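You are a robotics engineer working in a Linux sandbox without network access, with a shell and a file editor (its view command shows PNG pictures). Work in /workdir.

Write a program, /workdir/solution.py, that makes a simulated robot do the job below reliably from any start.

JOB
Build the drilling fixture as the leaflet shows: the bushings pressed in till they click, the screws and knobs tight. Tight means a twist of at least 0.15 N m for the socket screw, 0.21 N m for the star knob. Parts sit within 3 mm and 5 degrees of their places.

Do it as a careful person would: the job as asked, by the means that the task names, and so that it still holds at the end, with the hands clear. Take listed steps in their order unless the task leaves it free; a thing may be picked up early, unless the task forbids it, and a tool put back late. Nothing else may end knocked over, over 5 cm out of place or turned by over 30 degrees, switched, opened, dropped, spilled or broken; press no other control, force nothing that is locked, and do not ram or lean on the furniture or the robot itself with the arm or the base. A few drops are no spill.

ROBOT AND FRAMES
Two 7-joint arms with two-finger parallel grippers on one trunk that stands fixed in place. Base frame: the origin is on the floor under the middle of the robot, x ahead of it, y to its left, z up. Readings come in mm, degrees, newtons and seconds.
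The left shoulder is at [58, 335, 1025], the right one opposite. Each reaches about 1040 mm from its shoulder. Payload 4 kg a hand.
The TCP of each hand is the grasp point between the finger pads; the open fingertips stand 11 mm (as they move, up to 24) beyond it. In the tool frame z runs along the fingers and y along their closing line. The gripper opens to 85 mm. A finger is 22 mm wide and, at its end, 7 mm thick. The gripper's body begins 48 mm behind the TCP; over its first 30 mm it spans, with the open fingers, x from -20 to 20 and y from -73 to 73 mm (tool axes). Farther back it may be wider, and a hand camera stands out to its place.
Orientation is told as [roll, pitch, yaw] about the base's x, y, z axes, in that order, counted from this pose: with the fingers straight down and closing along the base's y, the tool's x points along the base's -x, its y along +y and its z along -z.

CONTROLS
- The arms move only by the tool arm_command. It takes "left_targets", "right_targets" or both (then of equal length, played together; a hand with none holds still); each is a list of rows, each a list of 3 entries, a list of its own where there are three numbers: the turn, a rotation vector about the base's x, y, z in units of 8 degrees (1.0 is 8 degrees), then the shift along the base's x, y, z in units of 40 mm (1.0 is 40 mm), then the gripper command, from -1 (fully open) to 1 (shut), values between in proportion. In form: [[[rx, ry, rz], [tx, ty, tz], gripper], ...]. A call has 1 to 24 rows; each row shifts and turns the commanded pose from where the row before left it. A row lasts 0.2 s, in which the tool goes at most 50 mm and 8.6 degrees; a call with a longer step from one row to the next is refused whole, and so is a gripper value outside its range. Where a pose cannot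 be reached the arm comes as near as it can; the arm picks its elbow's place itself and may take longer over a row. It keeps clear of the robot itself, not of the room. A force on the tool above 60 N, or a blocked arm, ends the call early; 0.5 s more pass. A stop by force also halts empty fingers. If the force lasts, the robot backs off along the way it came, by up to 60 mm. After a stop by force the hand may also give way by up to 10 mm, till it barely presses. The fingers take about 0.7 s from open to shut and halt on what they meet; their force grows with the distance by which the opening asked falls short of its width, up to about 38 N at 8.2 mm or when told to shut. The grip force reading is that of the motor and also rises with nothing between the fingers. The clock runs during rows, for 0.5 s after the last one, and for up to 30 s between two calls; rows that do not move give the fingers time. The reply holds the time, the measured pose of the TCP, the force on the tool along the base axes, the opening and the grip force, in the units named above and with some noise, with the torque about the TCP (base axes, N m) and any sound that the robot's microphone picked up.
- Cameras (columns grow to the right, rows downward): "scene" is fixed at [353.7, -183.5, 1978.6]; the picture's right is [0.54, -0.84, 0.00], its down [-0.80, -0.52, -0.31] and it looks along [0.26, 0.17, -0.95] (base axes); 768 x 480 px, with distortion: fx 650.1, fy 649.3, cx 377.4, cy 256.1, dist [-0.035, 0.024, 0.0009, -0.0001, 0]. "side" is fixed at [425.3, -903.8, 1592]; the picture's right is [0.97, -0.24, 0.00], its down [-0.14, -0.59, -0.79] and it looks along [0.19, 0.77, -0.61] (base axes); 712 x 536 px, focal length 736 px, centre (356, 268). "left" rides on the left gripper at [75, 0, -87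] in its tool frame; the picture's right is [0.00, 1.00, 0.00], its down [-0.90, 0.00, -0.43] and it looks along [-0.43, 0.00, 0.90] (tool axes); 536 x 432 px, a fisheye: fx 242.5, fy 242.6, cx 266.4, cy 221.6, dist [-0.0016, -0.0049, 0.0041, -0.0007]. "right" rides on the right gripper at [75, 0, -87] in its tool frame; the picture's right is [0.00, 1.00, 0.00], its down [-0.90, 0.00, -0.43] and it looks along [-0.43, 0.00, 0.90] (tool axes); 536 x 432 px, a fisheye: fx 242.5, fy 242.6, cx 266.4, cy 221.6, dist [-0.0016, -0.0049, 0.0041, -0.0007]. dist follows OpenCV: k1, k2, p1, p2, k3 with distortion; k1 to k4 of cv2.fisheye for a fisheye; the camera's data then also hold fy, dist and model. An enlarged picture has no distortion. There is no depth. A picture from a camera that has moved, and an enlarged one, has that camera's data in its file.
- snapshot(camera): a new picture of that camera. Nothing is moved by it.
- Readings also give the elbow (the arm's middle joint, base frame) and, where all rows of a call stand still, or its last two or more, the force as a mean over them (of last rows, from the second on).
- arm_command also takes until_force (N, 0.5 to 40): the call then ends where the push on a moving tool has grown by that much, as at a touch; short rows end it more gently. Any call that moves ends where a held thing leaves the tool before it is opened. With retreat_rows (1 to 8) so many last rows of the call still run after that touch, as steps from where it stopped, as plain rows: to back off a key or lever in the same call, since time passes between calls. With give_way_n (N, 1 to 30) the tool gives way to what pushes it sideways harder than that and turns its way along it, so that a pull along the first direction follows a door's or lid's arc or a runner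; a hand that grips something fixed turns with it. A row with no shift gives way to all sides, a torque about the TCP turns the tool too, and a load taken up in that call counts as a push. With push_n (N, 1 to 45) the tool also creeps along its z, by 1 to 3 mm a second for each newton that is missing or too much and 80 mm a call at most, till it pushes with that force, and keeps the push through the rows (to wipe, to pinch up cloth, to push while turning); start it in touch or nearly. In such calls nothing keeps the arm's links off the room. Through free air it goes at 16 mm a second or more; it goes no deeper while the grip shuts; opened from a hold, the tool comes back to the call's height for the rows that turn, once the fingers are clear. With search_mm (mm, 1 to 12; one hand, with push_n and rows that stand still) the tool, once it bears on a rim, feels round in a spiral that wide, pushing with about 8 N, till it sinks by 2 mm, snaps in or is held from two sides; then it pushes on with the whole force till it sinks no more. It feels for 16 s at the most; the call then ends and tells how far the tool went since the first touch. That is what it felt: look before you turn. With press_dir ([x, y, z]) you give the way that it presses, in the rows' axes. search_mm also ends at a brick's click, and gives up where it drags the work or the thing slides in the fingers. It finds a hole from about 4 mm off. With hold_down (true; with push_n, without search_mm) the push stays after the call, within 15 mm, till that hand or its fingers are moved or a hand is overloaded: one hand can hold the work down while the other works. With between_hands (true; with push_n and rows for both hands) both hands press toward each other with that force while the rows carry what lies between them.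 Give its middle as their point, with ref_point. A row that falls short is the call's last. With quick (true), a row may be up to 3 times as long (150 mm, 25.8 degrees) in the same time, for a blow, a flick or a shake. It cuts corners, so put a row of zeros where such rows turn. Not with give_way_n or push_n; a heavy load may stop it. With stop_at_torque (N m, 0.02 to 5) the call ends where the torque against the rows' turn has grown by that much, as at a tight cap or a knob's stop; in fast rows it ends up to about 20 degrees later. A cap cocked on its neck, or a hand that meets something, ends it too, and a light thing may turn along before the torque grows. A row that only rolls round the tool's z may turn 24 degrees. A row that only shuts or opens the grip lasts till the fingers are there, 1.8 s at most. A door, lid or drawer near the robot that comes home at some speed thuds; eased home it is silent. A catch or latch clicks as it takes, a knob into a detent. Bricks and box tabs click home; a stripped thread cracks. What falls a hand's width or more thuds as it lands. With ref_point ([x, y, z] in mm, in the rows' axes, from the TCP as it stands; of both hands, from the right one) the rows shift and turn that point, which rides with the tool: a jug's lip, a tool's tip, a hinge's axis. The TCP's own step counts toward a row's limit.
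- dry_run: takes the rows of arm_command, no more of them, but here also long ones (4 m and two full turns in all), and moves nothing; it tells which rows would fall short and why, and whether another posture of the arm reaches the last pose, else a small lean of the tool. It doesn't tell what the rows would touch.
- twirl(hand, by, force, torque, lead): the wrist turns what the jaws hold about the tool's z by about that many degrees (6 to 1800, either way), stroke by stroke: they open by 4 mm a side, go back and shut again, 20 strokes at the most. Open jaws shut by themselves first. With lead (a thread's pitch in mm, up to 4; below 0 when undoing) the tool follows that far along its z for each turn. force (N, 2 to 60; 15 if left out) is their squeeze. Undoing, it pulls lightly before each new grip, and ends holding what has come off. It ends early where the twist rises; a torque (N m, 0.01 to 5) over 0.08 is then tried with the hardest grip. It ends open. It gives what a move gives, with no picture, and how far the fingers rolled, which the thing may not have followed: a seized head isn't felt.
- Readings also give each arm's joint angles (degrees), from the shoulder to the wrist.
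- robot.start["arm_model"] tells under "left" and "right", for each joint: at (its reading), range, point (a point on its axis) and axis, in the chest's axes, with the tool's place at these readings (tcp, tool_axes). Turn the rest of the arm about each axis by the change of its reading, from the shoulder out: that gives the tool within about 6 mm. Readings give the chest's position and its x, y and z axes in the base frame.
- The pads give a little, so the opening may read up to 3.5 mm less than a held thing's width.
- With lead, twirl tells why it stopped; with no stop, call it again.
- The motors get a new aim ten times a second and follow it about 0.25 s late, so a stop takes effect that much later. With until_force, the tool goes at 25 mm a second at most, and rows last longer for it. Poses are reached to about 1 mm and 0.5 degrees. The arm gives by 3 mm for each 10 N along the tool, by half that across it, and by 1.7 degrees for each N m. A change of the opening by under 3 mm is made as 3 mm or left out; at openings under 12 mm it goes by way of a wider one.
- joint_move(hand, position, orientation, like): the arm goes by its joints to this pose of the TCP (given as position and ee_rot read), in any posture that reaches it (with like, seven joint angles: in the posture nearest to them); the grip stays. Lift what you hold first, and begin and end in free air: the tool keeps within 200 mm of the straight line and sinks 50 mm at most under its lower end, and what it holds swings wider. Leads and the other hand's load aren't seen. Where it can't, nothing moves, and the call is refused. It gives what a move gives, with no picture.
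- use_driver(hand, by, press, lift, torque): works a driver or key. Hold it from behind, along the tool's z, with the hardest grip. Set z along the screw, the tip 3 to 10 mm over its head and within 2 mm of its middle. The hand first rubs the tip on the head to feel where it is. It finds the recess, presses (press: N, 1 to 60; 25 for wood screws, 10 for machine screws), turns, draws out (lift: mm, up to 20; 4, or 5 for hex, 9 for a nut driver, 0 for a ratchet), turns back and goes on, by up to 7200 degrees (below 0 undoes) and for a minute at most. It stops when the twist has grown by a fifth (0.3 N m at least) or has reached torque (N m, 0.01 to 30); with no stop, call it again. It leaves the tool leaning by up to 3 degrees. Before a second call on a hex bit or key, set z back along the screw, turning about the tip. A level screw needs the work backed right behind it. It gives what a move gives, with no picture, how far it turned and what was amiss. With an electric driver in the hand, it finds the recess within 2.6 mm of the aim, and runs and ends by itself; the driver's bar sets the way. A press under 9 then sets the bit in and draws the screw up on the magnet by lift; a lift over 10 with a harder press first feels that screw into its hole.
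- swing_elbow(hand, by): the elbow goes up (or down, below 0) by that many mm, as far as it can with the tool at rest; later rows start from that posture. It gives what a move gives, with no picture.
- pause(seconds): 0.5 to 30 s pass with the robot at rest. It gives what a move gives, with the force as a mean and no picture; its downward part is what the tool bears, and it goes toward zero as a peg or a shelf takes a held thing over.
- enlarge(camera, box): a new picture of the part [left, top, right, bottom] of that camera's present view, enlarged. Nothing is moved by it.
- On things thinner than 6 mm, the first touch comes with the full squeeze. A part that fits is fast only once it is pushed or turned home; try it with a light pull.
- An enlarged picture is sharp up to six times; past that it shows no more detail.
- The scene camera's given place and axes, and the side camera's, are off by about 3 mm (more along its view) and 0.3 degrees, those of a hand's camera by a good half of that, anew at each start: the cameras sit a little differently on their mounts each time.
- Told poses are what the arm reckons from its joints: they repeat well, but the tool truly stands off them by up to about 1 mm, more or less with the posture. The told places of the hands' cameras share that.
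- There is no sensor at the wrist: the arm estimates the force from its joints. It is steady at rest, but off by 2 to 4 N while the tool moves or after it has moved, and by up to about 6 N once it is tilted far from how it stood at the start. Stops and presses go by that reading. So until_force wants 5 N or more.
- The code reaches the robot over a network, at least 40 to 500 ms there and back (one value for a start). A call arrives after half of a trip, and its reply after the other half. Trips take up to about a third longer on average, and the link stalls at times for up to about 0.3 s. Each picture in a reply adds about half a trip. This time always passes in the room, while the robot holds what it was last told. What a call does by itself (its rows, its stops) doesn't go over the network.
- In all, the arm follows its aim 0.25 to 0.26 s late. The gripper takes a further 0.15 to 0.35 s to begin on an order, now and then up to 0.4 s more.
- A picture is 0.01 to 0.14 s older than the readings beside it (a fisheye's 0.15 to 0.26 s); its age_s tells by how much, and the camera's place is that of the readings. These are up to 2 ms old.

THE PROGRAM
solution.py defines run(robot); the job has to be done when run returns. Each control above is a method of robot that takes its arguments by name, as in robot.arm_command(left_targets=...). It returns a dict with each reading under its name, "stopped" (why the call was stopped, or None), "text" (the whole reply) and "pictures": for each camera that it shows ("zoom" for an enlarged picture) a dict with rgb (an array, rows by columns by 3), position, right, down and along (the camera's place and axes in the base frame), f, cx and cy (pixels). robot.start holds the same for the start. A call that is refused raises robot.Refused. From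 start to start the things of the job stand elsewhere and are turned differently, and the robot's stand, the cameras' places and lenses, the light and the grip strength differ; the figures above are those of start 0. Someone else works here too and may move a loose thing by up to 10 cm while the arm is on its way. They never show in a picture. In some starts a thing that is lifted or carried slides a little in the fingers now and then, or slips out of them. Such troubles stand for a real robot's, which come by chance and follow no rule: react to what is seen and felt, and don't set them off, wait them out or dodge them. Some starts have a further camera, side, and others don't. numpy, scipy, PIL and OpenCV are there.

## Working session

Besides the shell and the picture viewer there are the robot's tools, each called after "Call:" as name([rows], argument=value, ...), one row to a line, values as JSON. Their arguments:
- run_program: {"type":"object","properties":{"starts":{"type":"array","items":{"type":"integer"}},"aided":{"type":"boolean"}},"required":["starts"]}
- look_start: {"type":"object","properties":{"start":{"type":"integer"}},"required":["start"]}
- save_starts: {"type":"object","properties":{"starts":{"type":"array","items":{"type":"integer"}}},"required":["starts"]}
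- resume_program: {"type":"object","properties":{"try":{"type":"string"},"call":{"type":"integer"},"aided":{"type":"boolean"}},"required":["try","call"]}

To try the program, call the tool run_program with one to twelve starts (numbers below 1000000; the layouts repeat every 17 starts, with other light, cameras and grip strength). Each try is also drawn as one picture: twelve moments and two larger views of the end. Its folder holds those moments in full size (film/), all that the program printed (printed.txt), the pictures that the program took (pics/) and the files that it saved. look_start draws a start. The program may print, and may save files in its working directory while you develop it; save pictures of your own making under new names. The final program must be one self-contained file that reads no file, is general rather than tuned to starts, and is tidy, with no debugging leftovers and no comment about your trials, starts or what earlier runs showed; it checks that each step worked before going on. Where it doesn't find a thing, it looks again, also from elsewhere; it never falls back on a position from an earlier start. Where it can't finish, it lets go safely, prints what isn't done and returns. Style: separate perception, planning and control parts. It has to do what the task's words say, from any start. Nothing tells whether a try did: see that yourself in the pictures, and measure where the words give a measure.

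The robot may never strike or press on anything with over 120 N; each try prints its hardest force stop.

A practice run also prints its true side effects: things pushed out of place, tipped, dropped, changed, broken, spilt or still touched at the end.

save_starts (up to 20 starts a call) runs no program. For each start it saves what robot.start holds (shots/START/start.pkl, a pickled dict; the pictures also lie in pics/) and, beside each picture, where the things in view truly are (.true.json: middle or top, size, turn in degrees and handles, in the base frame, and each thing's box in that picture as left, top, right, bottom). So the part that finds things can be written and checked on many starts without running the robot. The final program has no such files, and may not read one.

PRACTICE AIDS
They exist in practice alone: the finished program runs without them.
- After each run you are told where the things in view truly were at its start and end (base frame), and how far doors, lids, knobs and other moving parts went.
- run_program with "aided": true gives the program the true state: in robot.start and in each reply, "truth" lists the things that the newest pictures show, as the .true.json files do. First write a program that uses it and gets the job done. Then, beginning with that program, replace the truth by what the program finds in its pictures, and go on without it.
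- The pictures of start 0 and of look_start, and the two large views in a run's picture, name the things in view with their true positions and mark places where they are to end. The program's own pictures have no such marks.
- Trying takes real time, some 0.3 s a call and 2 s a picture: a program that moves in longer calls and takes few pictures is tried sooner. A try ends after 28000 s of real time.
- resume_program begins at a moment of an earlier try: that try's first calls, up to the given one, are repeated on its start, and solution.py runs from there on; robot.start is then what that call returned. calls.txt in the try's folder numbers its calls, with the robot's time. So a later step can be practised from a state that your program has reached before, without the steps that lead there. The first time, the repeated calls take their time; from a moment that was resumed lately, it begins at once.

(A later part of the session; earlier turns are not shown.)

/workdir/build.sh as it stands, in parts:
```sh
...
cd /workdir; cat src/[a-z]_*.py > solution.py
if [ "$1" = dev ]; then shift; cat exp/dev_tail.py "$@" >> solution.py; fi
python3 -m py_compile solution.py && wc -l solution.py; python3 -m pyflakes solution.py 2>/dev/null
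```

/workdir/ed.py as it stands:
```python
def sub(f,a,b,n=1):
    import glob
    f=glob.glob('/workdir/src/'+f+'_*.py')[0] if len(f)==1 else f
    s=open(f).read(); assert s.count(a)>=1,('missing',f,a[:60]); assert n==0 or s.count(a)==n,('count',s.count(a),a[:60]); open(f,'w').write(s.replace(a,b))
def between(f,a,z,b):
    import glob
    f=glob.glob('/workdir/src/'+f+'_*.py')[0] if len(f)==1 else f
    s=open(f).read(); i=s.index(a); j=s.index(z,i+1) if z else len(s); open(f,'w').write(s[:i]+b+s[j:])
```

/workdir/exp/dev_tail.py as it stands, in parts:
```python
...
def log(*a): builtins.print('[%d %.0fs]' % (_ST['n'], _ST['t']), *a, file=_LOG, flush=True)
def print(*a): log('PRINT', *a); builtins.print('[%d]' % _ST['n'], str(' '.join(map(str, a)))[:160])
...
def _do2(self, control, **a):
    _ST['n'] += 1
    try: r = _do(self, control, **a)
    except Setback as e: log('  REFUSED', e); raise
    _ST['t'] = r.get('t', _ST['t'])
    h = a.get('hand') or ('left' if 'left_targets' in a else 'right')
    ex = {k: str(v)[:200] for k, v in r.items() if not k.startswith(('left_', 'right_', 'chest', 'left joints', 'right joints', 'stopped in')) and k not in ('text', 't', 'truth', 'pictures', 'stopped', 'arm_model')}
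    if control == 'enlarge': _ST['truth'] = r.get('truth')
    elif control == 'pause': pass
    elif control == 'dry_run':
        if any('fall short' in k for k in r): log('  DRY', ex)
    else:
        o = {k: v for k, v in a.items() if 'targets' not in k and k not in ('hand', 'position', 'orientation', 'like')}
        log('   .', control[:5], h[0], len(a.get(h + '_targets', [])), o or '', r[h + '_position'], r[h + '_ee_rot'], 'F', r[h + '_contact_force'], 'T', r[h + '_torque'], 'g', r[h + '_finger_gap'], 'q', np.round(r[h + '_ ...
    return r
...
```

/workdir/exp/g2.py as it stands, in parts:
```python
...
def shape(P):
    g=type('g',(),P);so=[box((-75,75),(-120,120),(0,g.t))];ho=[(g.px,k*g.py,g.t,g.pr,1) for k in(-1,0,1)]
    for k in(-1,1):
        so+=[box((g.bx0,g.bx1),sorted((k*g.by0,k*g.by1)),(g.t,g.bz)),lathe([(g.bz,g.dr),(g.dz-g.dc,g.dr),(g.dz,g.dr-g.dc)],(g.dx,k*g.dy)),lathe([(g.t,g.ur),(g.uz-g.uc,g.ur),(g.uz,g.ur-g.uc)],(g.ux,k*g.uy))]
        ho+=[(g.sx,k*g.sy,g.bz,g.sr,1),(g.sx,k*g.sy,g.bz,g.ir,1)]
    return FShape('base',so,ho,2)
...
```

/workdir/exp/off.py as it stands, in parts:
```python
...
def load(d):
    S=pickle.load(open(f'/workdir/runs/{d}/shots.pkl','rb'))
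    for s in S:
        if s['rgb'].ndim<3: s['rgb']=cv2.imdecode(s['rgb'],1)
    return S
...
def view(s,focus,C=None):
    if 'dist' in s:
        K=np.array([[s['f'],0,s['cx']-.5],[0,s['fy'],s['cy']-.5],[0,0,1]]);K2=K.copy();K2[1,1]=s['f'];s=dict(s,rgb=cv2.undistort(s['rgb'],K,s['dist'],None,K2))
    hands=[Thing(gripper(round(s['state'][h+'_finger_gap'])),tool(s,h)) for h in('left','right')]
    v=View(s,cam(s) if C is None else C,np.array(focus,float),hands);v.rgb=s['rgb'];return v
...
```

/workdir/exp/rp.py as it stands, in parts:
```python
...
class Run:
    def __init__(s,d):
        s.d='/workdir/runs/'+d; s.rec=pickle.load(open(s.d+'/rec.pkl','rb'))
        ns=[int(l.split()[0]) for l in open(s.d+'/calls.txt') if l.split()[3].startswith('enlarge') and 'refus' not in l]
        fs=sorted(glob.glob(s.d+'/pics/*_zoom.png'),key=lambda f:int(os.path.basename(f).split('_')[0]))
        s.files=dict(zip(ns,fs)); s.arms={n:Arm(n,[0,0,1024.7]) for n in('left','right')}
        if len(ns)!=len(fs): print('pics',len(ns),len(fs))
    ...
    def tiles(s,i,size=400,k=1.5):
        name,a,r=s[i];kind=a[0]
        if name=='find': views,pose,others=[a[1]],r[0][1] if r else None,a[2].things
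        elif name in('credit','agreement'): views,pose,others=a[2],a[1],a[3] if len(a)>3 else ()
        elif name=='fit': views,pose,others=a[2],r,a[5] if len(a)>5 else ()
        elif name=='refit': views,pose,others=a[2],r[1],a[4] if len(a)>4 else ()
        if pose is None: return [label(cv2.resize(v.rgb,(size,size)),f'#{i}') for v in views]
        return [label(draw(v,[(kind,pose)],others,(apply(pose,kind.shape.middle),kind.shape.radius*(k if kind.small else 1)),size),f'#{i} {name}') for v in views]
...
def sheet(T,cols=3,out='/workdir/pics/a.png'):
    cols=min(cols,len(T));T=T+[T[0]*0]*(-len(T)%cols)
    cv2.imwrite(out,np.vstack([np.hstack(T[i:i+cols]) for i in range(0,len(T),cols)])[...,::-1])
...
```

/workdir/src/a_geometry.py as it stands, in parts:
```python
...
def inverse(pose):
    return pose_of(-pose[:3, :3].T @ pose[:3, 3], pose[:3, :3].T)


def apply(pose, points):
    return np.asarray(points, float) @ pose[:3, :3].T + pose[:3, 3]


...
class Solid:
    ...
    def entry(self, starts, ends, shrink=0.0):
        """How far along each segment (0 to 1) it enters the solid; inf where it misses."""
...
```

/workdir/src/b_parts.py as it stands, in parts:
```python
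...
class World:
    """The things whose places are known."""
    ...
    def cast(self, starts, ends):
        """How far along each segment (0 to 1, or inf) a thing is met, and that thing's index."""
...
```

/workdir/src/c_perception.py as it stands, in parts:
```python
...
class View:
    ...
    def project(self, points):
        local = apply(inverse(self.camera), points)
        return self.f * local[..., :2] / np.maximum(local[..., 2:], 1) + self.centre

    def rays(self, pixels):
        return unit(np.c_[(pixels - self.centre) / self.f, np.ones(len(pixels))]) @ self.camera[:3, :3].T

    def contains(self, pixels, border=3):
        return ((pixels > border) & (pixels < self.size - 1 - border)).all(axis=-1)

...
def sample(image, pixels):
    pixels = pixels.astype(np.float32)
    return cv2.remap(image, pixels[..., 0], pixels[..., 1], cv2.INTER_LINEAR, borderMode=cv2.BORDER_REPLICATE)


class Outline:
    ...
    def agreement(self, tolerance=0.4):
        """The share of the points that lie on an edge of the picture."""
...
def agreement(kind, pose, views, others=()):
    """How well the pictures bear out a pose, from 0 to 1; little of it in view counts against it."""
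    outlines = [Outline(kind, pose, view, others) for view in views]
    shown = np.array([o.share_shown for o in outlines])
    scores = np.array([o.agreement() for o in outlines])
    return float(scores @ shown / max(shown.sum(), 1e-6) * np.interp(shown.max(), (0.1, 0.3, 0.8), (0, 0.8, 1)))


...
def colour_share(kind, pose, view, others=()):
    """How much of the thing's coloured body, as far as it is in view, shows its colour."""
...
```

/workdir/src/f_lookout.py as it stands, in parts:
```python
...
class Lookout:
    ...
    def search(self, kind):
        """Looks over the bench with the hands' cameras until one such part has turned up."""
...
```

View /workdir/pics/a.png

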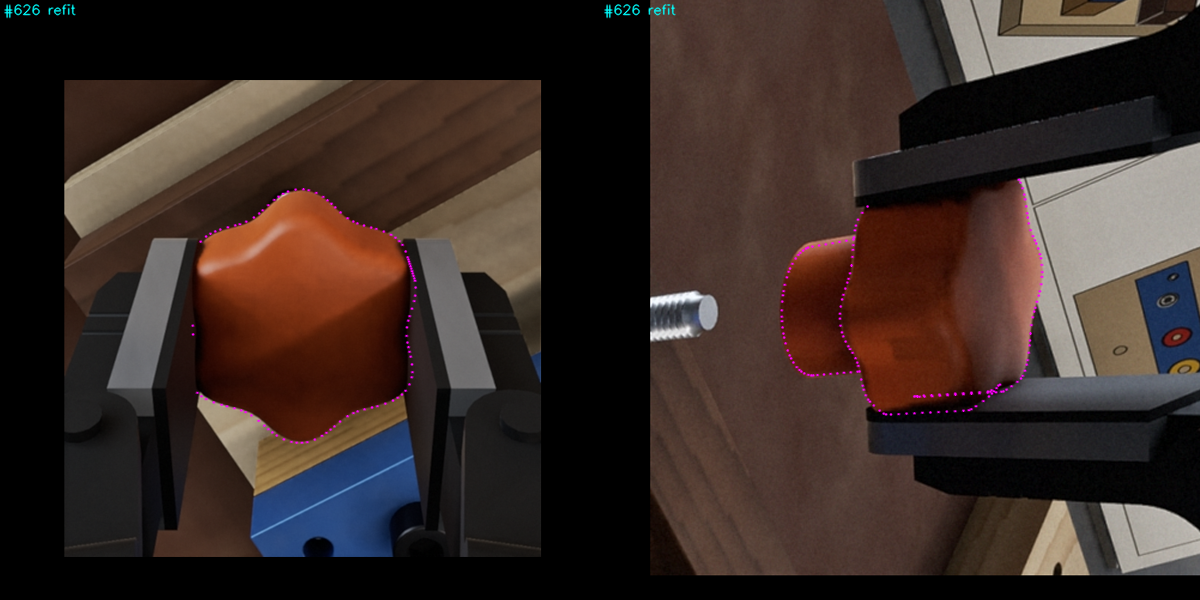

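```bash
cd /workdir; export OMP_NUM_THREADS=1; cat > /tmp/a.py <<'E'
exec(open('/workdir/exp/rp.py').read())
def body(kind,pose,view,others):
    corners = view.project(apply(pose, kind.shape.corners))
    low, high = np.maximum(corners.min(axis=0), 0), np.minimum(corners.max(axis=0), view.size - 1)
    pixels = np.stack(np.meshgrid(*np.linspace(low, high, 24).T), axis=-1).reshape(-1, 2)
    ends, into = view.eye + 2500 * view.rays(pixels), inverse(pose)
    entries = np.array([s.entry(apply(into, view.eye), apply(into, ends)) for s in kind.shape.solids])
    tinted = np.array([s.tinted for s in kind.shape.solids])[entries.argmin(axis=0)]
    unhidden = entries.min(axis=0) < World(list(others) + view.hands).cast(view.eye, ends)[0]
    pixels = pixels[tinted & unhidden & view.contains(pixels, 0)]
    if not len(pixels): return np.zeros((0,3))
    return cv2.cvtColor(sample(view.image,pixels[None]),cv2.COLOR_RGB2HSV)[0]
out=[]
for st in (1,4,6,7,10,14):
    R=Run(f'015_start{st}')
    for i,(name,n,a,r) in enumerate(R.rec):
        if name=='refit' and a[0][1]!='base':
            name,a,r=R[i]; kind=a[0]; others=a[4]
            ag=agreement(kind,r[1],a[2],others); cs=[colour_share(kind,r[1],v,others) for v in a[2]]
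            out.append((st,i,kind.name,ag,cs,[body(kind,r[1],v,others) for v in a[2]]))
pickle.dump(out,open('/tmp/col.pkl','wb'))
for k in sorted({o[2] for o in out}):
    O=[o for o in out if o[2]==k]
    print(k,len(O),'agree pct',np.percentile([o[3] for o in O],[0,10,50]),'colour',np.percentile([max(o[4]) for o in O],[0,10,50]))
    for st in (1,4,6,7,10,14):
        B=[b for o in O if o[0]==st for b in o[5]]
        if B:
            B=np.concatenate(B); B[:,0]=(B[:,0]+60)%360-60
            print('   ',st,'H',np.percentile(B[:,0],[10,50,90]).round(0),'S',np.percentile(B[:,1],[10,50,90]),'V',np.percentile(B[:,2],[10,50,90]))
E
time python3 /tmp/a.py
```

```text
[ WARN:0@2.358] global loadsave.cpp:275 findDecoder imread_('/workdir/runs/015_start1/v458.jpg'): can't open/read file: check file path/integrity
Traceback (most recent call last):
  File "/tmp/a.py", line 18, in <module>
    name,a,r=R[i]; kind=a[0]; others=a[4]
             ~^^^
  File "<string>", line 24, in __getitem__
  File "<string>", line 21, in dec
  File "<string>", line 21, in dec
  File "<string>", line 15, in dec
TypeError: 'NoneType' object is not subscriptable

real	0m2.791s
user	0m2.562s
sys	0m0.165s
```

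```bash
cd /workdir; sed -n '436,446p' runs/015_start1/calls.txt | cut -c1-150; ./L 015_start1 438 446 a | cut -c1-200; ls runs/015_start1/pics | wc -l; grep -c enlarge runs/015_start1/calls.txt; ls runs/015_start1/pics | head -3;  ls runs/015_start1/pics | tail -3
```

```text
436 861.6 s enlarge
437 862.7 s dry_run
438 868.3 s arm_command
439 871.2 s arm_command
440 871.6 s dry_run
441 877.8 s arm_command
442 893.9 s joint_move
443 895.4 s pause
444 895.7 s enlarge
445 896.3 s enlarge
446 896.8 s enlarge
[438] . arm_c l 24 [418.9, 397.3, 1018.0] [9.3, -8.1, -151.3] F [-2.6, -0.7, 0.4] g 22.1 q [-60 23 -56 96 8 75 -26] 
[439] . arm_c l 10 [320.6, 599.8, 1080.4] [-0.2, 0.1, -134.0] F [-1.1, -0.4, -0.2] g 22.1 q [-85 14 -50 89 11 82 -12] 
[441] . arm_c r 24 [320.7, -599.9, 1080.3] [-0.1, 0.2, 133.7] F [-0.7, -0.6, -1.4] g 21.4 q [ 6 14 66 92 168 -82 -165] 
[442] REFUSED joint_move was refused: it found no way there; nothing moved
[442] PRINT Setback: joint_move was refused: it found no way there; nothing moved.
[442] >> let_go
[443] . joint r 0 [320.8, -600.1, 1080.3] [-0.1, 0.5, 133.6] F [0.5, 0.7, -1.1] g 21.4 q [-85 13 -48 90 10 81 -11] 
[445] #407 refit base 0.95 [ 725. -150.9 749.5] t0.0 y0.0 d[-0.02 -0.01 0. ] a0.0
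[445] STATE
[445] >> review
[446] #408 refit base 0.95 [ 725. -150.9 749.5] t0.0 y0.0 d[-0.02 -0.01 0. ] a0.0
690
341
000_left.json
000_left.png
000_right.json
995_zoom.png
996_zoom.json
996_zoom.png
```

```bash
cd /workdir; export OMP_NUM_THREADS=1; python3 - <<'E'
from ed import *
sub('exp/dev_tail.py',"except Setback as e: log('  REFUSED', e); raise","except Setback as e: _ST['n'] -= 1; log('  REFUSED', e); raise")
sub('exp/rp.py',"s.files=dict(zip(ns,fs));","ns=[n+(d=='015_start1' and n>=442) for n in ns]\n        s.files=dict(zip(ns,fs));")
E
time python3 /tmp/a.py
```

```text
[ WARN:0@16.036] global loadsave.cpp:275 findDecoder imread_('/workdir/runs/015_start7/v392.jpg'): can't open/read file: check file path/integrity
Traceback (most recent call last):
  File "/tmp/a.py", line 18, in <module>
    name,a,r=R[i]; kind=a[0]; others=a[4]
             ~^^^
  File "<string>", line 25, in __getitem__
  File "<string>", line 22, in dec
  File "<string>", line 22, in dec
  File "<string>", line 16, in dec
TypeError: 'NoneType' object is not subscriptable

real	0m16.474s
user	0m15.911s
sys	0m0.450s
```

```bash
cd /workdir; export OMP_NUM_THREADS=1; grep -H REFUSED runs/015*/log.txt | cut -c1-170; python3 - <<'E'
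from ed import *
sub('exp/rp.py',"ns=[n+(d=='015_start1' and n>=442) for n in ns]","""for l in open(s.d+'/log.txt') if d.startswith('015') else ():
            if 'REFUSED' in l: k=int(l[1:].split()[0]); ns=[n+(n>=k) for n in ns]""")
E
time python3 /tmp/a.py
```

```text
runs/015_start1/log.txt:[442 878s]   REFUSED joint_move was refused: it found no way there; nothing moved
runs/015_start7/log.txt:[363 706s]   REFUSED joint_move was refused: it found no way there; nothing moved
runs/015_start7/log.txt:[364 706s]   REFUSED joint_move was refused: it found no way there; nothing moved
runs/015_start7/log.txt:[365 706s]   REFUSED joint_move was refused: it found no way there; nothing moved
runs/015_start7/log.txt:[428 813s]   REFUSED joint_move was refused: it found no way there; nothing moved
bridge 28 agree pct [0.81 0.88 0.91] colour [0.84 0.91 0.93]
    1 H [207. 214. 218.] S [0.29 0.6  0.67] V [0.47 0.77 0.93]
    4 H [210. 216. 218.] S [0.39 0.65 0.78] V [0.24 0.59 0.74]
    6 H [212. 217. 220.] S [0.34 0.61 0.78] V [0.25 0.62 0.75]
    7 H [215. 218. 221.] S [0.49 0.66 0.77] V [0.25 0.51 0.73]
    10 H [210. 216. 219.] S [0.31 0.56 0.73] V [0.4  0.69 0.83]
    14 H [206. 215. 217.] S [0.45 0.61 0.69] V [0.59 0.91 1.  ]
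fence 32 agree pct [0.36 0.71 0.81] colour [0.93 0.95 0.98]
    1 H [21. 23. 26.] S [0.34 0.42 0.49] V [0.27 0.52 0.76]
    4 H [20. 25. 28.] S [0.28 0.42 0.71] V [0.11 0.29 0.43]
    6 H [15. 21. 23.] S [0.3  0.47 0.73] V [0.12 0.3  0.4 ]
    10 H [19. 24. 25.] S [0.35 0.46 0.72] V [0.15 0.39 0.55]
    14 H [19. 22. 24.] S [0.28 0.37 0.66] V [0.2  0.52 0.75]
green bushing 30 agree pct [0.77 0.85 0.94] colour [0.77 0.84 0.9 ]
    1 H [112. 133. 143.] S [0.11 0.51 0.6 ] V [0.22 0.62 0.81]
    4 H [123. 136. 142.] S [0.21 0.56 0.7 ] V [0.14 0.44 0.67]
    6 H [118. 130. 151.] S [0.25 0.47 0.69] V [0.11 0.4  0.51]
    10 H [116. 127. 158.] S [0.22 0.5  0.63] V [0.15 0.52 0.68]
    14 H [121. 130. 166.] S [0.14 0.47 0.61] V [0.26 0.74 0.97]
red bushing 31 agree pct [0.68 0.83 0.93] colour [0.46 0.67 0.9 ]
    1 H [-3.  3.  8.] S [0.2  0.66 0.81] V [0.3  0.74 0.91]
    4 H [-1.  3.  7.] S [0.36 0.7  0.86] V [0.2  0.61 0.8 ]
    6 H [-4.  2.  6.] S [0.29 0.69 0.87] V [0.18 0.6  0.74]
    10 H [-4.  4.  6.] S [0.46 0.71 0.85] V [0.23 0.73 0.83]
    14 H [-5.  3.  9.] S [0.21 0.64 0.81] V [0.34 0.93 1.  ]
socket screw 86 agree pct [0.54 0.78 0.85] colour [0.48 0.66 0.87]
    1 H [ 15. 220. 243.] S [0.05 0.11 0.49] V [0.02 0.13 0.34]
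    4 H [ 77. 212. 224.] S [0.1  0.22 0.45] V [0.02 0.09 0.2 ]
    6 H [-25. 222. 264.] S [0.04 0.16 0.46] V [0.01 0.07 0.17]
    7 H [-9. 22. 56.] S [0.03 0.14 0.57] V [0.02 0.11 0.43]
    10 H [  6.  72. 231.] S [0.02 0.06 0.46] V [0.02 0.12 0.25]
    14 H [ 14. 219. 254.] S [0.03 0.14 0.42] V [0.04 0.21 0.41]
star knob 77 agree pct [0.48 0.59 0.87] colour [0.21 0.39 0.91]
    1 H [16. 26. 32.] S [0.38 0.7  0.83] V [0.58 0.82 0.95]
    4 H [16. 20. 28.] S [0.54 0.75 0.88] V [0.34 0.7  0.87]
    6 H [12. 18. 28.] S [0.66 0.78 0.91] V [0.25 0.66 0.88]
    10 H [16. 20. 24.] S [0.61 0.74 0.87] V [0.38 0.79 0.91]
    14 H [16. 27. 40.] S [0.47 0.68 0.85] V [0.49 0.98 1.  ]
stop pin 24 agree pct [0.77 0.82 0.88] colour [0.68 0.72 0.86]
    1 H [34. 38. 47.] S [0.49 0.76 0.87] V [0.18 0.42 0.74]
    4 H [36. 41. 49.] S [0.49 0.79 0.89] V [0.12 0.31 0.67]
    10 H [33. 37. 45.] S [0.48 0.79 0.89] V [0.12 0.41 0.7 ]
    14 H [31. 40. 59.] S [0.41 0.72 0.83] V [0.35 0.58 1.  ]
yellow bushing 30 agree pct [0.66 0.8  0.91] colour [0.58 0.74 0.89]
    1 H [41. 53. 56.] S [0.24 0.64 0.82] V [0.42 0.8  0.93]
    4 H [43. 51. 54.] S [0.36 0.71 0.86] V [0.26 0.76 0.84]
    6 H [39. 45. 48.] S [0.45 0.73 0.88] V [0.27 0.67 0.82]
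    10 H [40. 46. 51.] S [0.41 0.72 0.86] V [0.3  0.82 0.95]
    14 H [42. 56. 60.] S [0.24 0.64 0.81] V [0.49 0.98 1.  ]
real	0m23.953s
user	0m23.318s
sys	0m0.605s
```

```bash
cd /workdir; export OMP_NUM_THREADS=1; cat > /tmp/b.py <<'E'
exec(open('/workdir/exp/rp.py').read())
out=pickle.load(open('/tmp/col.pkl','rb'))
print([(o[0],o[1],o[2],round(o[3],2),np.round(o[4],2).tolist()) for o in out if o[3]<.7])
R=Run('015_start6');R2=Run('015_start14')
sheet(R.tiles(698,400)+R2.tiles(794,400)+R.tiles(836,400)+R.tiles(870,400)[:1])
E
python3 /tmp/b.py
```

```text
[(1, 225, 'socket screw', 0.65, [0.57, 0.8]), (1, 590, 'yellow bushing', 0.66, [0.89, 0.34]), (6, 456, 'red bushing', 0.68, [0.86, 0.32]), (6, 698, 'star knob', 0.5, [0.97, 0.54]), (6, 724, 'star knob', 0.57, [0.98, 0.61]), (6, 755, 'star knob', 0.61, [0.98, 0.68]), (6, 786, 'star knob', 0.48, [0.98, 0.62]), (6, 823, 'star knob', 0.56, [0.96, 0.55]), (6, 835, 'star knob', 0.52, [0.51, 0.02]), (6, 836, 'star knob', 0.55, [0.45, 0.01]), (6, 841, 'star knob', 0.52, [0.48, 0.02]), (6, 842, 'star knob', 0.55, [0.37, 0.0]), (10, 291, 'socket screw', 0.58, [0.88]), (10, 307, 'socket screw', 0.54, [0.8]), (10, 485, 'fence', 0.68, [0.99, 0.56]), (14, 653, 'fence', 0.63, [0.99, 0.93]), (14, 664, 'fence', 0.36, [0.98, 0.95])]
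```

View /workdir/pics/a.png

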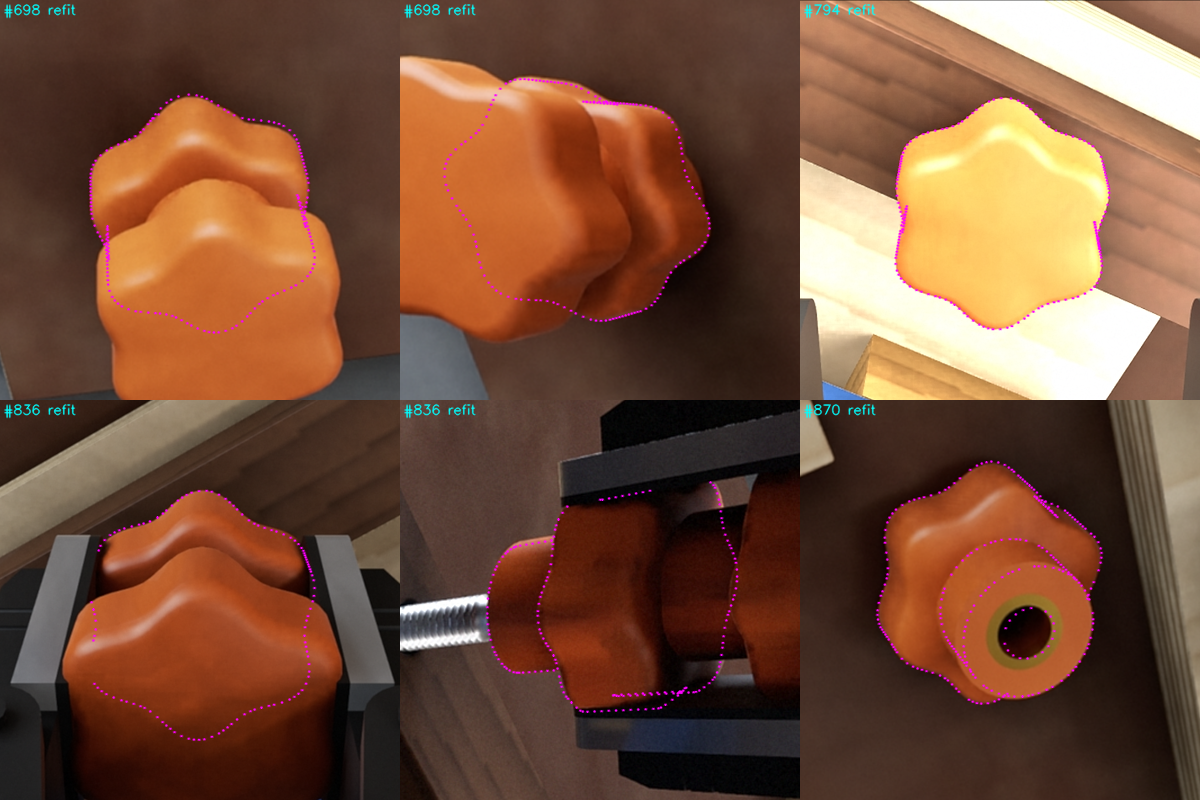

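```bash
cd /workdir; W=170 ./L 015_start6 850 925 a | grep -vE "credit|>> (review|measure|confirm)" | head -70
```

```text
[850] . arm_c r 8 [320.3, -598.1, 1079.5] [0.3, 0.2, 134.1] F [0.3, 1.2, 1.2] g 0.0 q [-18 9 33 92 -5 80 6] 
[850] >> lay_down left
[852] . arm_c l 11 [586.7, 259.9, 830.3] [0.1, 10.0, -179.6] F [1.4, -1.8, -1.4] g 31.3 q [10 38 3 98 -1 35 -8] 
[853] . arm_c l 7 uf8 [586.8, 259.8, 800.1] [-0.4, 10.2, 179.8] F [1.4, 0.1, -0.4] g 31.3 q [11 41 3 99 0 30 -8] 
[854] . arm_c l 9 uf8 [587.3, 259.9, 783.7] [0.0, 9.8, 179.9] F [2.0, -0.8, -1.3] g 31.3 q [10 42 3 99 -1 29 -7] 
[855] . arm_c l 1 [587.2, 259.9, 783.9] [0.3, 10.3, 179.9] F [1.3, 1.9, -1.0] g 40.3 q [ 10 42 2 100 -1 28 -7] 
[856] . arm_c l 8 [586.6, 259.8, 829.5] [0.3, 10.3, 179.9] F [0.5, -0.3, -1.2] g 40.3 q [10 38 3 98 -1 34 -7] 
[857] . arm_c r 1 [320.5, -598.2, 1079.2] [0.3, 0.2, 134.1] F [0.8, 1.4, 0.8] g 11.9 q [-18 9 33 92 -5 80 6] 
[859] . arm_c l 21 [319.9, 600.7, 1079.1] [-0.2, -0.1, -133.6] F [2.3, -1.8, 0.1] g 40.3 q [-27 9 22 91 -3 81 4] 
[861] #630 refit base 0.94 [623.3 -53.1 749.6] t0.0 y-3.1 d[0.54 0.22 0. ] a0.0
[861] STATE
[861] >> advance left knob
[862] #631 refit base 0.94 [623.3 -53.1 749.6] t0.0 y-3.1 d[0.54 0.22 0. ] a0.0
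[863] #632 fit star knob [855.2 290.7 749.6] t1.0 y34.6 d[ 0.13 -0.15 0. ] a0.3
[864] #634 fit stop pin [ 746.4 -245. 771.5] t0.1 y3.7 d[-0.43 -0.02 0. ] a0.4
[873] #639 find star knob [0.95 0.79 0.51] [590.3 258.6 749.6] t0.2 y0.4
[873] #641 find star knob [0.96 0.82 0.52] [590.2 258.7 749.5] t0.4 y0.1
[873] #642 find star knob [0.85 0.73 0.51] [590.3 258.9 749.5] t0.5 y0.8
[874] #645 find star knob [0.95 0.61 0.41] [590.2 258.5 749.6] t0.8 y0.0
[874] >> fetch star knob
[874] #646 plan_transfer star knob left c0.6 fit=1 exact=1 w31.1/40.1 pick [850.1 293.7 782.8] t159.7 y-25.0 put [671.8 16.9 831.3] t160.0 y-33.1
[876] . arm_c l 24 [719.1, 268.6, 863.1] [-2.6, 10.2, 174.2] F [0.0, 0.6, -1.1] g 40.3 q [ 8 50 3 65 0 55 -1] 
[877] . arm_c l 4 [784.3, 212.7, 827.5] [-4.1, 11.8, 170.4] F [0.8, 1.2, -1.0] g 40.3 q [12 62 4 46 1 61 -2] 
[881] . arm_c l 5 [795.2, 314.2, 846.7] [15.0, 14.0, -178.5] F [2.1, 0.0, -0.3] g 40.3 q [ -8 60 -8 48 -11 60 10] 
[883] #649 find star knob [0.94 0.94 0.39] [855.3 292.6 749.1] t0.7 y34.3
[883] #650 fit star knob [855.3 292.8 748.7] t1.0 y34.6 d[ 0.01 1.65 -0.89] a1.3
[883] #651 fit star knob [855.3 292.8 748.7] t1.0 y34.6 d[-0.06 0.22 -0.4 ] a0.4
[883] #652 fit star knob [855.3 292.8 748.7] t1.0 y34.6 d[-0.06 0.2 -0.39] a0.4
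[883] #656 refit star knob 0.98 [855.3 292.7 748.7] t1.1 y34.6 d[-0.01 -0.03 -0.01] a0.4
[883] #657 fit parts board [714.6 -50.4 749.6] t0.0 y-0.0 d[-0.01 -0.07 0. ] a0.0
[883] #658 plan_transfer star knob left c0.6 fit=1 exact=1 w31.1/40.1 pick [850.3 295. 782.8] t160.0 y-25.4 put [671.8 16.9 831.3] t160.0 y-33.1
[884] . arm_c l 1 [795.8, 315.2, 847.0] [15.0, 14.0, -178.5] F [1.5, -0.7, -2.6] g 40.3 q [ -8 61 -8 47 -11 60 10] 
[886] . arm_c l 4 [849.3, 294.6, 827.6] [-0.1, 19.8, 155.0] F [2.1, 0.6, -1.1] g 40.3 q [-3 67 -7 36 -2 59 27] 
[888] #660 fit star knob [855.4 292.8 749.6] t0.0 y34.6 d[0.09 0.13 0. ] a0.0
[889] . arm_c l 6 uf8 [850.0, 295.5, 800.9] [0.0, 19.8, 154.6] F [2.5, 0.3, -1.0] g 40.3 q [-3 69 -7 37 -2 57 28] 
[890] . arm_c l 1 [850.5, 294.9, 802.6] [0.0, 20.4, 154.6] F [1.2, -1.6, 0.2] g 40.3 q [-3 69 -7 37 -3 56 28] 
[891] . arm_c l 1 [850.7, 294.7, 803.5] [-0.1, 19.9, 154.6] F [0.8, 0.1, -1.1] g 40.3 q [-3 69 -7 36 -2 57 28] 
[892] . arm_c l 1 [850.4, 295.1, 801.2] [0.5, 19.8, 154.7] F [1.6, 0.8, 1.7] g 40.3 q [-3 70 -7 36 -3 57 28] 
[893] . arm_c l 1 [850.6, 296.0, 802.1] [-0.1, 19.8, 154.5] F [0.7, -0.7, -1.3] g 40.3 q [-3 69 -7 36 -2 57 28] 
[894] . arm_c l 1 [850.1, 295.7, 802.4] [0.0, 20.4, 154.6] F [0.8, 1.6, -2.2] g 40.3 q [-3 69 -8 38 -3 56 28] 
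[895] . arm_c l 1 [851.2, 294.9, 803.1] [-0.1, 19.9, 154.5] F [1.3, -2.0, -2.4] g 40.3 q [-3 69 -7 36 -2 57 28] 
[896] . arm_c l 1 [850.1, 294.7, 801.7] [-0.1, 19.9, 155.1] F [0.9, -0.7, -2.0] g 40.3 q [-3 69 -7 37 -2 56 27] 
[897] . arm_c l 1 [849.6, 295.4, 802.8] [0.0, 20.4, 154.6] F [1.9, -1.4, -1.2] g 40.3 q [-3 68 -8 38 -3 55 28] 
[898] . arm_c l 1 [850.8, 294.8, 802.4] [-0.1, 19.9, 154.5] F [0.8, -0.7, -1.9] g 40.3 q [-3 69 -7 36 -2 57 28] 
[899] . arm_c l 10 uf8 [850.6, 295.3, 782.4] [0.4, 19.9, 154.7] F [0.1, -0.8, -1.1] g 40.3 q [-3 71 -8 37 -3 55 28] 
[900] . arm_c l 1 [850.5, 295.3, 781.9] [0.4, 19.8, 154.7] F [0.2, -0.9, -1.1] g 31.3 q [-3 71 -8 37 -3 55 28] 
[901] . arm_c l 8 [850.8, 295.1, 826.1] [0.4, 19.8, 154.7] F [0.8, -0.2, -0.6] g 31.3 q [-3 68 -7 34 -3 60 28] 
[901] >> insert left left knob
[903] . arm_c l 14 [670.9, 16.9, 857.9] [-0.1, 20.1, 146.7] F [1.5, 1.6, -2.9] g 31.3 q [24 48 -4 73 1 39 7] 
[905] . arm_c r 24 [459.4, -86.1, 897.4] [25.9, 14.0, -117.0] F [0.0, 1.1, 0.7] g 11.9 q [ 46 22 2 120 51 25 -29] 
[906] . arm_c r 5 [487.9, 22.8, 857.4] [34.2, 9.3, -103.9] F [0.9, 2.3, 0.0] g 11.9 q [ 59 36 6 108 62 29 -35] 
[908] #664 fit base [623.3 -52.1 750.2] t0.0 y-3.1 d[0.63 1.3 0.59] a0.1
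[908] #665 agreement base 0.81
[909] #666 fit base [623.2 -53.8 749.2] t0.1 y-3.1 d[ 0.45 -0.45 -0.37] a0.1
[909] #667 agreement base 0.78
[911] #668 refit star knob 0.41 [675.3 14.6 825.6] t4.4 y146.7 d[ 0.53 0.3 -0.01] a4.7
[911] PRINT Setback: the star knob cannot be made out in the fingers.
[911] >> let_go
[913] . arm_c r 24 [348.6, -493.3, 1043.1] [-2.6, 5.4, 150.9] F [0.0, 1.4, 1.0] g 11.9 q [ -8 0 24 108 -3 67 5] 
[914] . arm_c r 5 [320.2, -600.8, 1079.8] [0.0, 0.0, 133.8] F [1.0, 1.9, 1.2] g 11.9 q [-19 9 33 91 -5 81 6] 
[914] >> lay_down left
[916] . arm_c l 11 [583.6, 259.3, 855.3] [1.2, 19.7, -179.4] F [0.9, -0.8, -1.1] g 31.3 q [ 13 31 6 108 -4 21 -5] 
[917] . arm_c l 7 uf8 [585.2, 260.8, 823.0] [1.5, 19.9, -179.6] F [0.9, -0.4, -0.1] g 31.3 q [ 11 35 4 110 -4 16 -4] 
[918] . arm_c l 8 uf8 [584.5, 259.1, 807.5] [1.5, 19.9, -179.6] F [1.5, -0.3, 0.2] g 31.3 q [ 11 37 4 110 -5 13 -4] 
[919] . arm_c l 1 [584.6, 259.1, 807.7] [1.5, 19.9, -179.6] F [1.4, -0.3, 0.3] g 40.3 q [ 11 37 4 110 -5 13 -4] 
[920] . arm_c l 8 [584.4, 259.9, 853.1] [1.5, 19.9, -179.6] F [2.1, 0.4, -1.6] g 40.3 q [ 12 32 5 108 -4 21 -4] 
[922] . arm_c l 21 [319.3, 600.0, 1080.2] [0.1, -0.3, -134.0] F [3.0, -0.3, -1.5] g 40.3 q [-26 9 25 91 -4 81 5] 
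[924] #672 refit base 0.94 [623.3 -53.1 749.6] t0.0 y-3.1 d[0.54 0.22 0. ] a0.0
[924] STATE
[924] >> advance left knob
```

```bash
cd /workdir; grep -E "PRINT|plan_transfer" runs/015_start7/log.txt | cut -c1-190 | head -50; W=260 ./L 015_start7 172 179 a;  W=200 ./L 015_start7 355 365 a
```

```text
[81 122s]   #129 plan_transfer bridge left c1.0 fit=1 exact=1 w32.0/41.0 pick [599.6 329.4 778.8] t172.6 y-48.7 put [705.2  53.1 816. ] t170.0 y90.0 (0.0s)
[89 261s]   #140 plan_transfer bridge left c1.1 fit=1 exact=1 w32.0/41.0 pick [598.6 329.5 780.3] t171.6 y-47.9 put [705.2  53.1 816. ] t170.0 y90.0 (0.0s)
[151 345s]   #175 plan_transfer socket screw left c3.2 fit=1 exact=1 w13.0/22.0 pick [620.3  45.3 777.6] t155.7 y-85.9 put [694.9 112.  826.8] t120.0 y-120.0 (0.9s)
[160 370s]   #187 plan_transfer socket screw left c3.1 fit=1 exact=1 w13.0/22.0 pick [619.8  45.9 777.5] t155.7 y-84.7 put [694.9 112.  826.8] t120.0 y-120.0 (0.9s)
[179 404s] PRINT Setback: the right arm cannot follow its route.
[209 428s]   #223 plan_transfer socket screw left c2.6 fit=1 exact=1 w13.0/22.0 pick [568.9 330.9 776.6] t146.4 y-0.9 put [695.7 113.3 830.2] t130.0 y-120.0 (0.3s)
[217 458s]   #235 plan_transfer socket screw left c2.9 fit=1 exact=1 w13.0/22.0 pick [571.1 331.7 778. ] t145.8 y0.1 put [694.7 111.6 828. ] t130.0 y-120.0 (0.3s)
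[233 487s] PRINT Setback: the right arm cannot follow its route.
[264 515s]   #271 plan_transfer socket screw left c2.7 fit=1 exact=1 w13.0/22.0 pick [570.  329.6 776.5] t146.2 y-2.7 put [695.7 113.3 830.2] t130.0 y-120.0 (0.3s)
[272 546s]   #283 plan_transfer socket screw left c2.9 fit=1 exact=1 w13.0/22.0 pick [572.5 330.6 778. ] t145.5 y-2.0 put [694.7 111.6 828. ] t130.0 y-120.0 (0.4s)
[290 580s] PRINT Setback: the right arm cannot follow its route.
[320 615s]   #319 plan_transfer socket screw left c2.7 fit=1 exact=1 w13.0/22.0 pick [570.1 329.7 776.5] t146.3 y-1.0 put [695.7 113.3 830.2] t130.0 y-120.0 (0.3s)
[328 643s]   #331 plan_transfer socket screw left c2.9 fit=1 exact=1 w13.0/22.0 pick [572.5 330.9 778. ] t145.7 y-0.1 put [694.7 111.6 828. ] t130.0 y-120.0 (0.4s)
[353 683s] PRINT Setback: the right arm cannot follow its route.
[364 706s] PRINT Setback: joint_move was refused: it found no way there; nothing moved.
[386 725s]   #366 plan_transfer socket screw left c2.6 fit=1 exact=1 w13.0/22.0 pick [568.5 328.5 776.8] t146.9 y-0.9 put [695.7 113.3 830.2] t130.0 y-120.0 (0.4s)
[396 757s]   #379 plan_transfer socket screw left c2.9 fit=1 exact=1 w13.0/22.0 pick [570.5 329.5 778. ] t145.5 y-0.6 put [694.7 111.6 828. ] t130.0 y-120.0 (0.4s)
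[418 791s] PRINT Setback: the right arm cannot follow its route.
[449 830s]   #414 plan_transfer socket screw left c2.7 fit=1 exact=1 w13.0/22.0 pick [568.6 328.1 776.5] t146.2 y-1.8 put [695.7 113.3 830.2] t130.0 y-120.0 (0.4s)
[457 859s]   #426 plan_transfer socket screw left c2.9 fit=1 exact=1 w13.0/22.0 pick [571.1 329.  778. ] t145.6 y-1.0 put [694.7 111.6 828. ] t130.0 y-120.0 (0.4s)
[482 896s] PRINT Setback: the right arm cannot follow its route.
[489 913s] PRINT Giving up: the right arm cannot follow its route.
[492 939s] PRINT Not done: left screw, right screw, red bushing, yellow bushing, green bushing, fence, left knob, right knob, stop pin.
[492 939s] PRINT real 2341 cpu 251 sim 939
[172] . arm_c l 8 uf8 [620.0, 45.4, 777.4] [-0.1, 24.4, 96.2] F [-0.8, 0.2, -1.1] g 21.6 q [-13 74 -68 78 56 51 32] 
[173] . arm_c l 1 [619.9, 45.1, 777.1] [-0.1, 24.4, 96.2] F [-0.1, 0.9, -0.2] g 12.8 q [-13 74 -68 78 56 51 32] 
[174] . arm_c l 8 [619.4, 44.9, 822.2] [-0.1, 24.4, 96.1] F [0.2, 1.0, -0.1] g 12.8 q [-14 70 -71 77 53 55 32] 
[174] >> insert left left screw
[176] . arm_c l 16 [695.1, 112.4, 858.7] [-0.2, -60.0, 60.0] F [2.4, -0.5, 0.6] g 12.8 q [ 31 75 -33 47 86 99 55] 
[177] DRY {'right hand would fall short': 'row 4, 5, 19, 20, 21, 22 (row 4: joint 6 at its end (1 is at the shoulder); short by 32.0 mm and 2.0 degrees; no clear posture reaches the last pose from here)'}
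[178] . joint r 0 [320.4, -600.3, 1079.6] [0.3, 0.2, 133.8] F [-0.4, 0.2, -1.8] g 85.2 q [-85 14 -50 89 11 81 -12] 
[179] DRY {'right hand would fall short': 'row 4, 5, 19, 20, 21, 22 (row 4: joint 6 at its end (1 is at the shoulder); short by 32.0 mm and 2.0 degrees; no clear posture reaches the last pose from here)'}
[179] PRINT Setback: the right arm cannot follow its route.
[179] >> let_go
[179] >> lay_down left
[355] . arm_c l 24 [570.6, 330.1, 859.3] [0.4, 34.5, -179.8] F [-0.7, -0.3, -0.1] g 12.8 q [ 25 31 34 127 63 -19 -67] 
[356] . arm_c l 3 [570.7, 328.0, 825.8] [-0.2, 34.5, 179.8] F [-0.4, 1.2, 0.7] g 12.8 q [ 28 38 38 128 52 -26 -59] 
[357] . arm_c l 7 uf8 [570.8, 329.7, 795.7] [0.3, 34.2, -180.0] F [-1.2, 1.8, -0.3] g 12.8 q [ 28 44 40 129 48 -32 -57] 
[358] . arm_c l 9 uf8 [570.4, 329.2, 779.1] [0.3, 34.2, -179.9] F [-0.5, 0.8, 0.7] g 12.8 q [ 28 47 40 129 45 -35 -55] 
[359] . arm_c l 1 [570.3, 329.2, 779.2] [0.7, 34.6, -179.8] F [-0.1, 0.6, -0.5] g 21.6 q [ 28 47 40 129 45 -36 -54] 
[360] . arm_c l 8 [570.7, 329.3, 824.8] [0.6, 34.6, -179.8] F [-0.1, 2.6, -2.5] g 21.6 q [ 28 38 39 128 54 -28 -60] 
[362] . arm_c l 19 [320.2, 598.3, 1078.9] [-0.2, -0.2, -133.8] F [1.8, 1.7, -2.8] g 21.6 q [ 15 27 92 92 153 -89 -148] 
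[363] REFUSED joint_move was refused: it found no way there; nothing moved
[363] STATE
[363] >> advance left screw
[363] >> review
[364] REFUSED joint_move was refused: it found no way there; nothing moved
[364] PRINT Setback: joint_move was refused: it found no way there; nothing moved.
[364] >> let_go
[365] REFUSED joint_move was refused: it found no way there; nothing moved
[365] STATE
[365] >> advance left screw
[365] >> review
```

```bash
cd /workdir; for r in "1 295 317" "6 215 238" "6 268 285"; do set -- $r; W=190 ./L 015_start$1 $2 $3 a | grep -E "refit|plan_tr|PRINT|uf8|g (0|1?[0-9])\.|fit socket" | tail -9; echo; done; grep -E "PRINT|plan_transfer socket" runs/015_start6/log.txt | cut -c1-170 | head -20
```

```text
[301] #303 fit socket screw [ 698.6 -394.2 755.5] t81.3 y157.3 d[-0.38 0.58 -1.11] a3.3
[301] #304 fit socket screw [ 694.2 -409.1 756.6] t87.9 y-10.9 d[-1.04 -1.07 1.17] a5.8
[301] #308 refit socket screw 0.85 [ 698.6 -394.3 755.4] t81.5 y157.3 d[-0.05 -0.06 -0.05] a5.3
[301] #310 plan_transfer socket screw right c2.3 fit=0 exact=0 w34.5/39.5 pick [ 693.8 -405.1 779.3] t154.8 y-39.5 put [ 593.7 -263.8 778.1] t174.6 y77.8
[306] #312 fit socket screw [ 698.1 -394.3 755.9] t84.5 y157.7 d[-0.34 -0.1 0. ] a0.9
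[307] . arm_c r 7 uf8 [693.4, -405.5, 790.5] [-8.7, 23.9, 141.4] F [-0.5, -0.8, -1.3] g 39.9 q [ 1 47 9 94 -1 15 -32] 
[315] . arm_c r 6 uf8 [693.7, -406.1, 779.4] [-8.7, 23.6, 141.4] F [-1.0, 0.0, 1.1] g 39.9 q [ 1 48 8 93 -1 14 -32] 
[316] . arm_c r 1 [696.3, -404.0, 784.5] [-8.6, 24.2, 141.5] F [-1.4, 0.0, 4.8] g 7.9 q [ 2 48 9 93 -1 14 -33] 
[316] PRINT Setback: the fingers missed the socket screw.

[225] #219 fit socket screw [ 809.2 -206.2 755. ] t81.9 y-100.3 d[ 0.03 -0.29 -1.3 ] a5.2
[225] #220 fit socket screw [ 827.1 -213.9 755.6] t84.6 y91.6 d[-0.05 -0.13 -0.4 ] a0.5
[225] #224 refit socket screw 0.76 [ 809.2 -206.2 755. ] t82.3 y-98.8 d[-0.02 -0.01 0.03] a10.9
[225] #226 plan_transfer socket screw right c4.5 fit=0 exact=0 w34.1/39.5 pick [ 814.6 -203. 778.3] t168.7 y85.1 put [ 596.2 -316.9 778.5] t170.3 y36.2
[231] #228 fit socket screw [ 809. -206. 756.] t84.3 y-99.3 d[-0.15 0.26 0. ] a0.4
[232] . arm_c r 7 uf8 [813.7, -202.4, 788.8] [8.0, 8.0, -94.7] F [1.5, 1.3, -0.4] g 40.0 q [ -2 80 -57 25 52 76 66] 
[236] . arm_c r 6 uf8 [814.5, -203.0, 778.4] [8.0, 8.0, -94.7] F [1.2, 0.5, 0.1] g 40.0 q [ -2 80 -56 26 51 75 66] 
[237] . arm_c r 1 [815.1, -202.7, 782.2] [8.3, 8.0, -94.6] F [-0.7, 0.5, 4.0] g 8.1 q [ -2 80 -56 26 51 75 66] 
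[237] PRINT Setback: the fingers missed the socket screw.

[272] #265 fit socket screw [ 820.3 -203.3 755.5] t174.5 y1.0 d[ 0.46 -1.5 -2.07] a4.2
[272] #269 refit socket screw 0.76 [ 822.6 -205.8 755.3] t82.1 y-94.9 d[0.02 0.01 0. ] a6.3
[272] #271 plan_transfer socket screw right c3.0 fit=0 exact=0 w34.5/39.5 pick [ 830.7 -206.8 775.8] t148.0 y72.0 put [ 593.8 -322.2 777.2] t162.0 y18.9
[278] #273 fit socket screw [ 822.5 -205.6 756.1] t84.1 y-93.5 d[-0.08 0.28 0. ] a0.1
[279] . arm_c r 7 uf8 [831.4, -206.8, 791.8] [0.1, 32.0, -107.8] F [-0.5, -0.9, 0.8] g 39.1 q [-10 85 -64 21 35 73 69] 
[283] . arm_c r 8 uf8 [830.8, -206.6, 776.7] [0.1, 32.0, -107.9] F [-0.5, -1.5, 1.5] g 39.1 q [-10 86 -65 22 36 72 69] 
[284] . arm_c r 1 [830.2, -204.6, 777.8] [0.0, 32.5, -107.6] F [-0.9, 0.7, 1.5] g 0.0 q [-10 86 -66 21 35 72 70] STOP stopped in row 1 (right hand): the held thing left the tool; the command
[284] PRINT Setback: the fingers missed the socket screw.
[285] . arm_c r 1 [830.5, -203.3, 778.8] [0.0, 32.6, -107.5] F [0.4, 2.0, 3.8] g 11.9 q [-10 86 -66 21 35 72 70] 

[144 313s]   #168 plan_transfer socket screw right c2.2 fit=1 exact=1 w13.0/22.0 pick [561.1 -77.8 776.9] t150.4 y-55.5 put [689.3  20.7 829.6] t130.0 y30.0 (0.3s)
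[153 332s]   #180 plan_transfer socket screw right c2.5 fit=1 exact=1 w13.0/22.0 pick [562.1 -79.4 776.7] t147.3 y-55.7 put [688.6  20.4 830.3] t130.0 y30.0 (0.4s)
[216 420s]   #214 plan_transfer socket screw right c4.3 fit=0 exact=0 w34.2/39.5 pick [ 813.9 -201.4  778.2] t168.7 y85.1 put [ 597.8 -316.   778.1] t170.5 y36.5 (14.5s)
[225 459s]   #226 plan_transfer socket screw right c4.5 fit=0 exact=0 w34.1/39.5 pick [ 814.6 -203.   778.3] t168.7 y85.1 put [ 596.2 -316.9  778.5] t170.3 y36.2 (13.5s)
[237 497s] PRINT Setback: the fingers missed the socket screw.
[263 513s]   #259 plan_transfer socket screw right c3.4 fit=0 exact=0 w34.5/39.5 pick [ 830.4 -204.9  775.7] t148.0 y72.0 put [ 595.4 -322.   776.7] t162.3 y18.8 (14.4s)
[272 569s]   #271 plan_transfer socket screw right c3.0 fit=0 exact=0 w34.5/39.5 pick [ 830.7 -206.8  775.8] t148.0 y72.0 put [ 593.8 -322.2  777.2] t162.0 y18.9 (12.3s)
[284 605s] PRINT Setback: the fingers missed the socket screw.
[310 620s]   #304 plan_transfer socket screw right c2.8 fit=0 exact=0 w8.0/16.2 pick [ 846.3 -206.5  780.9] t155.7 y34.7 put [588.3   3.1 782.9] t154.4 y60.5 (7.4s)
[319 662s]   #316 plan_transfer socket screw right c2.5 fit=0 exact=0 w8.1/16.2 pick [ 847.5 -202.7  778.5] t162.2 y38.3 put [592.5   4.2 780.6] t162.3 y58.0 (5.5s)
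[352 716s]   #339 plan_transfer socket screw left c2.5 fit=1 exact=1 w13.0/22.0 pick [578.9 -14.  775.9] t135.5 y-119.8 put [ 689.  -120.9  830.7] t140.0 y-30.0 (0.4s)
[361 737s]   #351 plan_transfer socket screw left c2.5 fit=1 exact=1 w13.0/22.0 pick [577.5 -13.1 776. ] t135.9 y-123.1 put [ 689.  -120.9  830.7] t140.0 y-30.0 (0.4s)
[477 1113s] PRINT The left screw bears 0.20 N m.
[510 1376s] PRINT The right screw bears 0.22 N m.
[847 1863s] PRINT Setback: the star knob cannot be made out in the fingers.
[911 1962s] PRINT Setback: the star knob cannot be made out in the fingers.
[945 2012s] PRINT Setback: the star knob is not where it was seen.
[974 2048s] PRINT Setback: the star knob is no longer where it was.
[1003 2086s] PRINT Setback: the star knob is no longer where it was.
[1027 2114s] PRINT Setback: the star knob is not where it was seen.
```

```bash
cd /workdir; python3 - <<'E'
import glob,re
for f in sorted(glob.glob('runs/01[0-5]*/log.txt')):
    L=open(f).read().split('\n');last=None
    for i,l in enumerate(L):
        if 'plan_transfer' in l: last=l
        if '>> confirm' in l and last and 'exact=0' in last:
            seq=[]
            for m in L[i:i+30]:
                g=re.search(r' g ([-0-9.]+) q',m)
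                if g: seq.append(g.group(1))
                if 'PRINT' in m or '>> lay' in m: seq.append(m[:70]);break
            print(f[5:16],re.sub(' +',' ',last)[:125],'|',seq[-3:])
E
```

```text
011_start4/ [189 313s] #208 plan_transfer socket screw right c1.5 fit=0 exact=0 w34.6/39.6 pick [ 695. -417.9 776. ] t156.0 y-30.0 put [  | ['34.7', '34.7', '[199 338s] >> lay_down right']
015_start1/ [301 623s] #310 plan_transfer socket screw right c2.3 fit=0 exact=0 w34.5/39.5 pick [ 693.8 -405.1 779.3] t154.8 y-39.5 put [ | ['39.9', '7.9', '[316 658s] PRINT Setback: the fingers missed the socket screw.']
015_start1/ [350 718s] #356 plan_transfer socket screw right c1.6 fit=0 exact=0 w34.5/39.5 pick [ 685.8 -408.7 775.9] t156.0 y-18.0 put [ | ['34.6', '34.6', '[365 753s] >> lay_down right']
015_start10 [859 2573s] #548 plan_transfer star knob right c2.7 fit=0 exact=0 w37.1/42.1 pick [898.4 -27.7 766. ] t140.0 y18.0 put [ 581. | ['38.1', '38.1', '[872 2602s] >> lay_down right']
015_start14 [256 525s] #269 plan_transfer socket screw right c1.6 fit=0 exact=0 w34.5/39.5 pick [ 717.5 -102.2 773.3] t180.0 y84.0 put [5 | ['35.3', '35.3', '[271 572s] >> lay_down right']
015_start6/ [225 459s] #226 plan_transfer socket screw right c4.5 fit=0 exact=0 w34.1/39.5 pick [ 814.6 -203. 778.3] t168.7 y85.1 put [ 5 | ['40.0', '8.1', '[237 497s] PRINT Setback: the fingers missed the socket screw.']
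015_start6/ [272 569s] #271 plan_transfer socket screw right c3.0 fit=0 exact=0 w34.5/39.5 pick [ 830.7 -206.8 775.8] t148.0 y72.0 put [  | ['39.1', '0.0', '[284 605s] PRINT Setback: the fingers missed the socket screw.']
015_start6/ [319 662s] #316 plan_transfer socket screw right c2.5 fit=0 exact=0 w8.1/16.2 pick [ 847.5 -202.7 778.5] t162.2 y38.3 put [59 | ['6.1', '6.1', '[333 693s] >> lay_down right']
```

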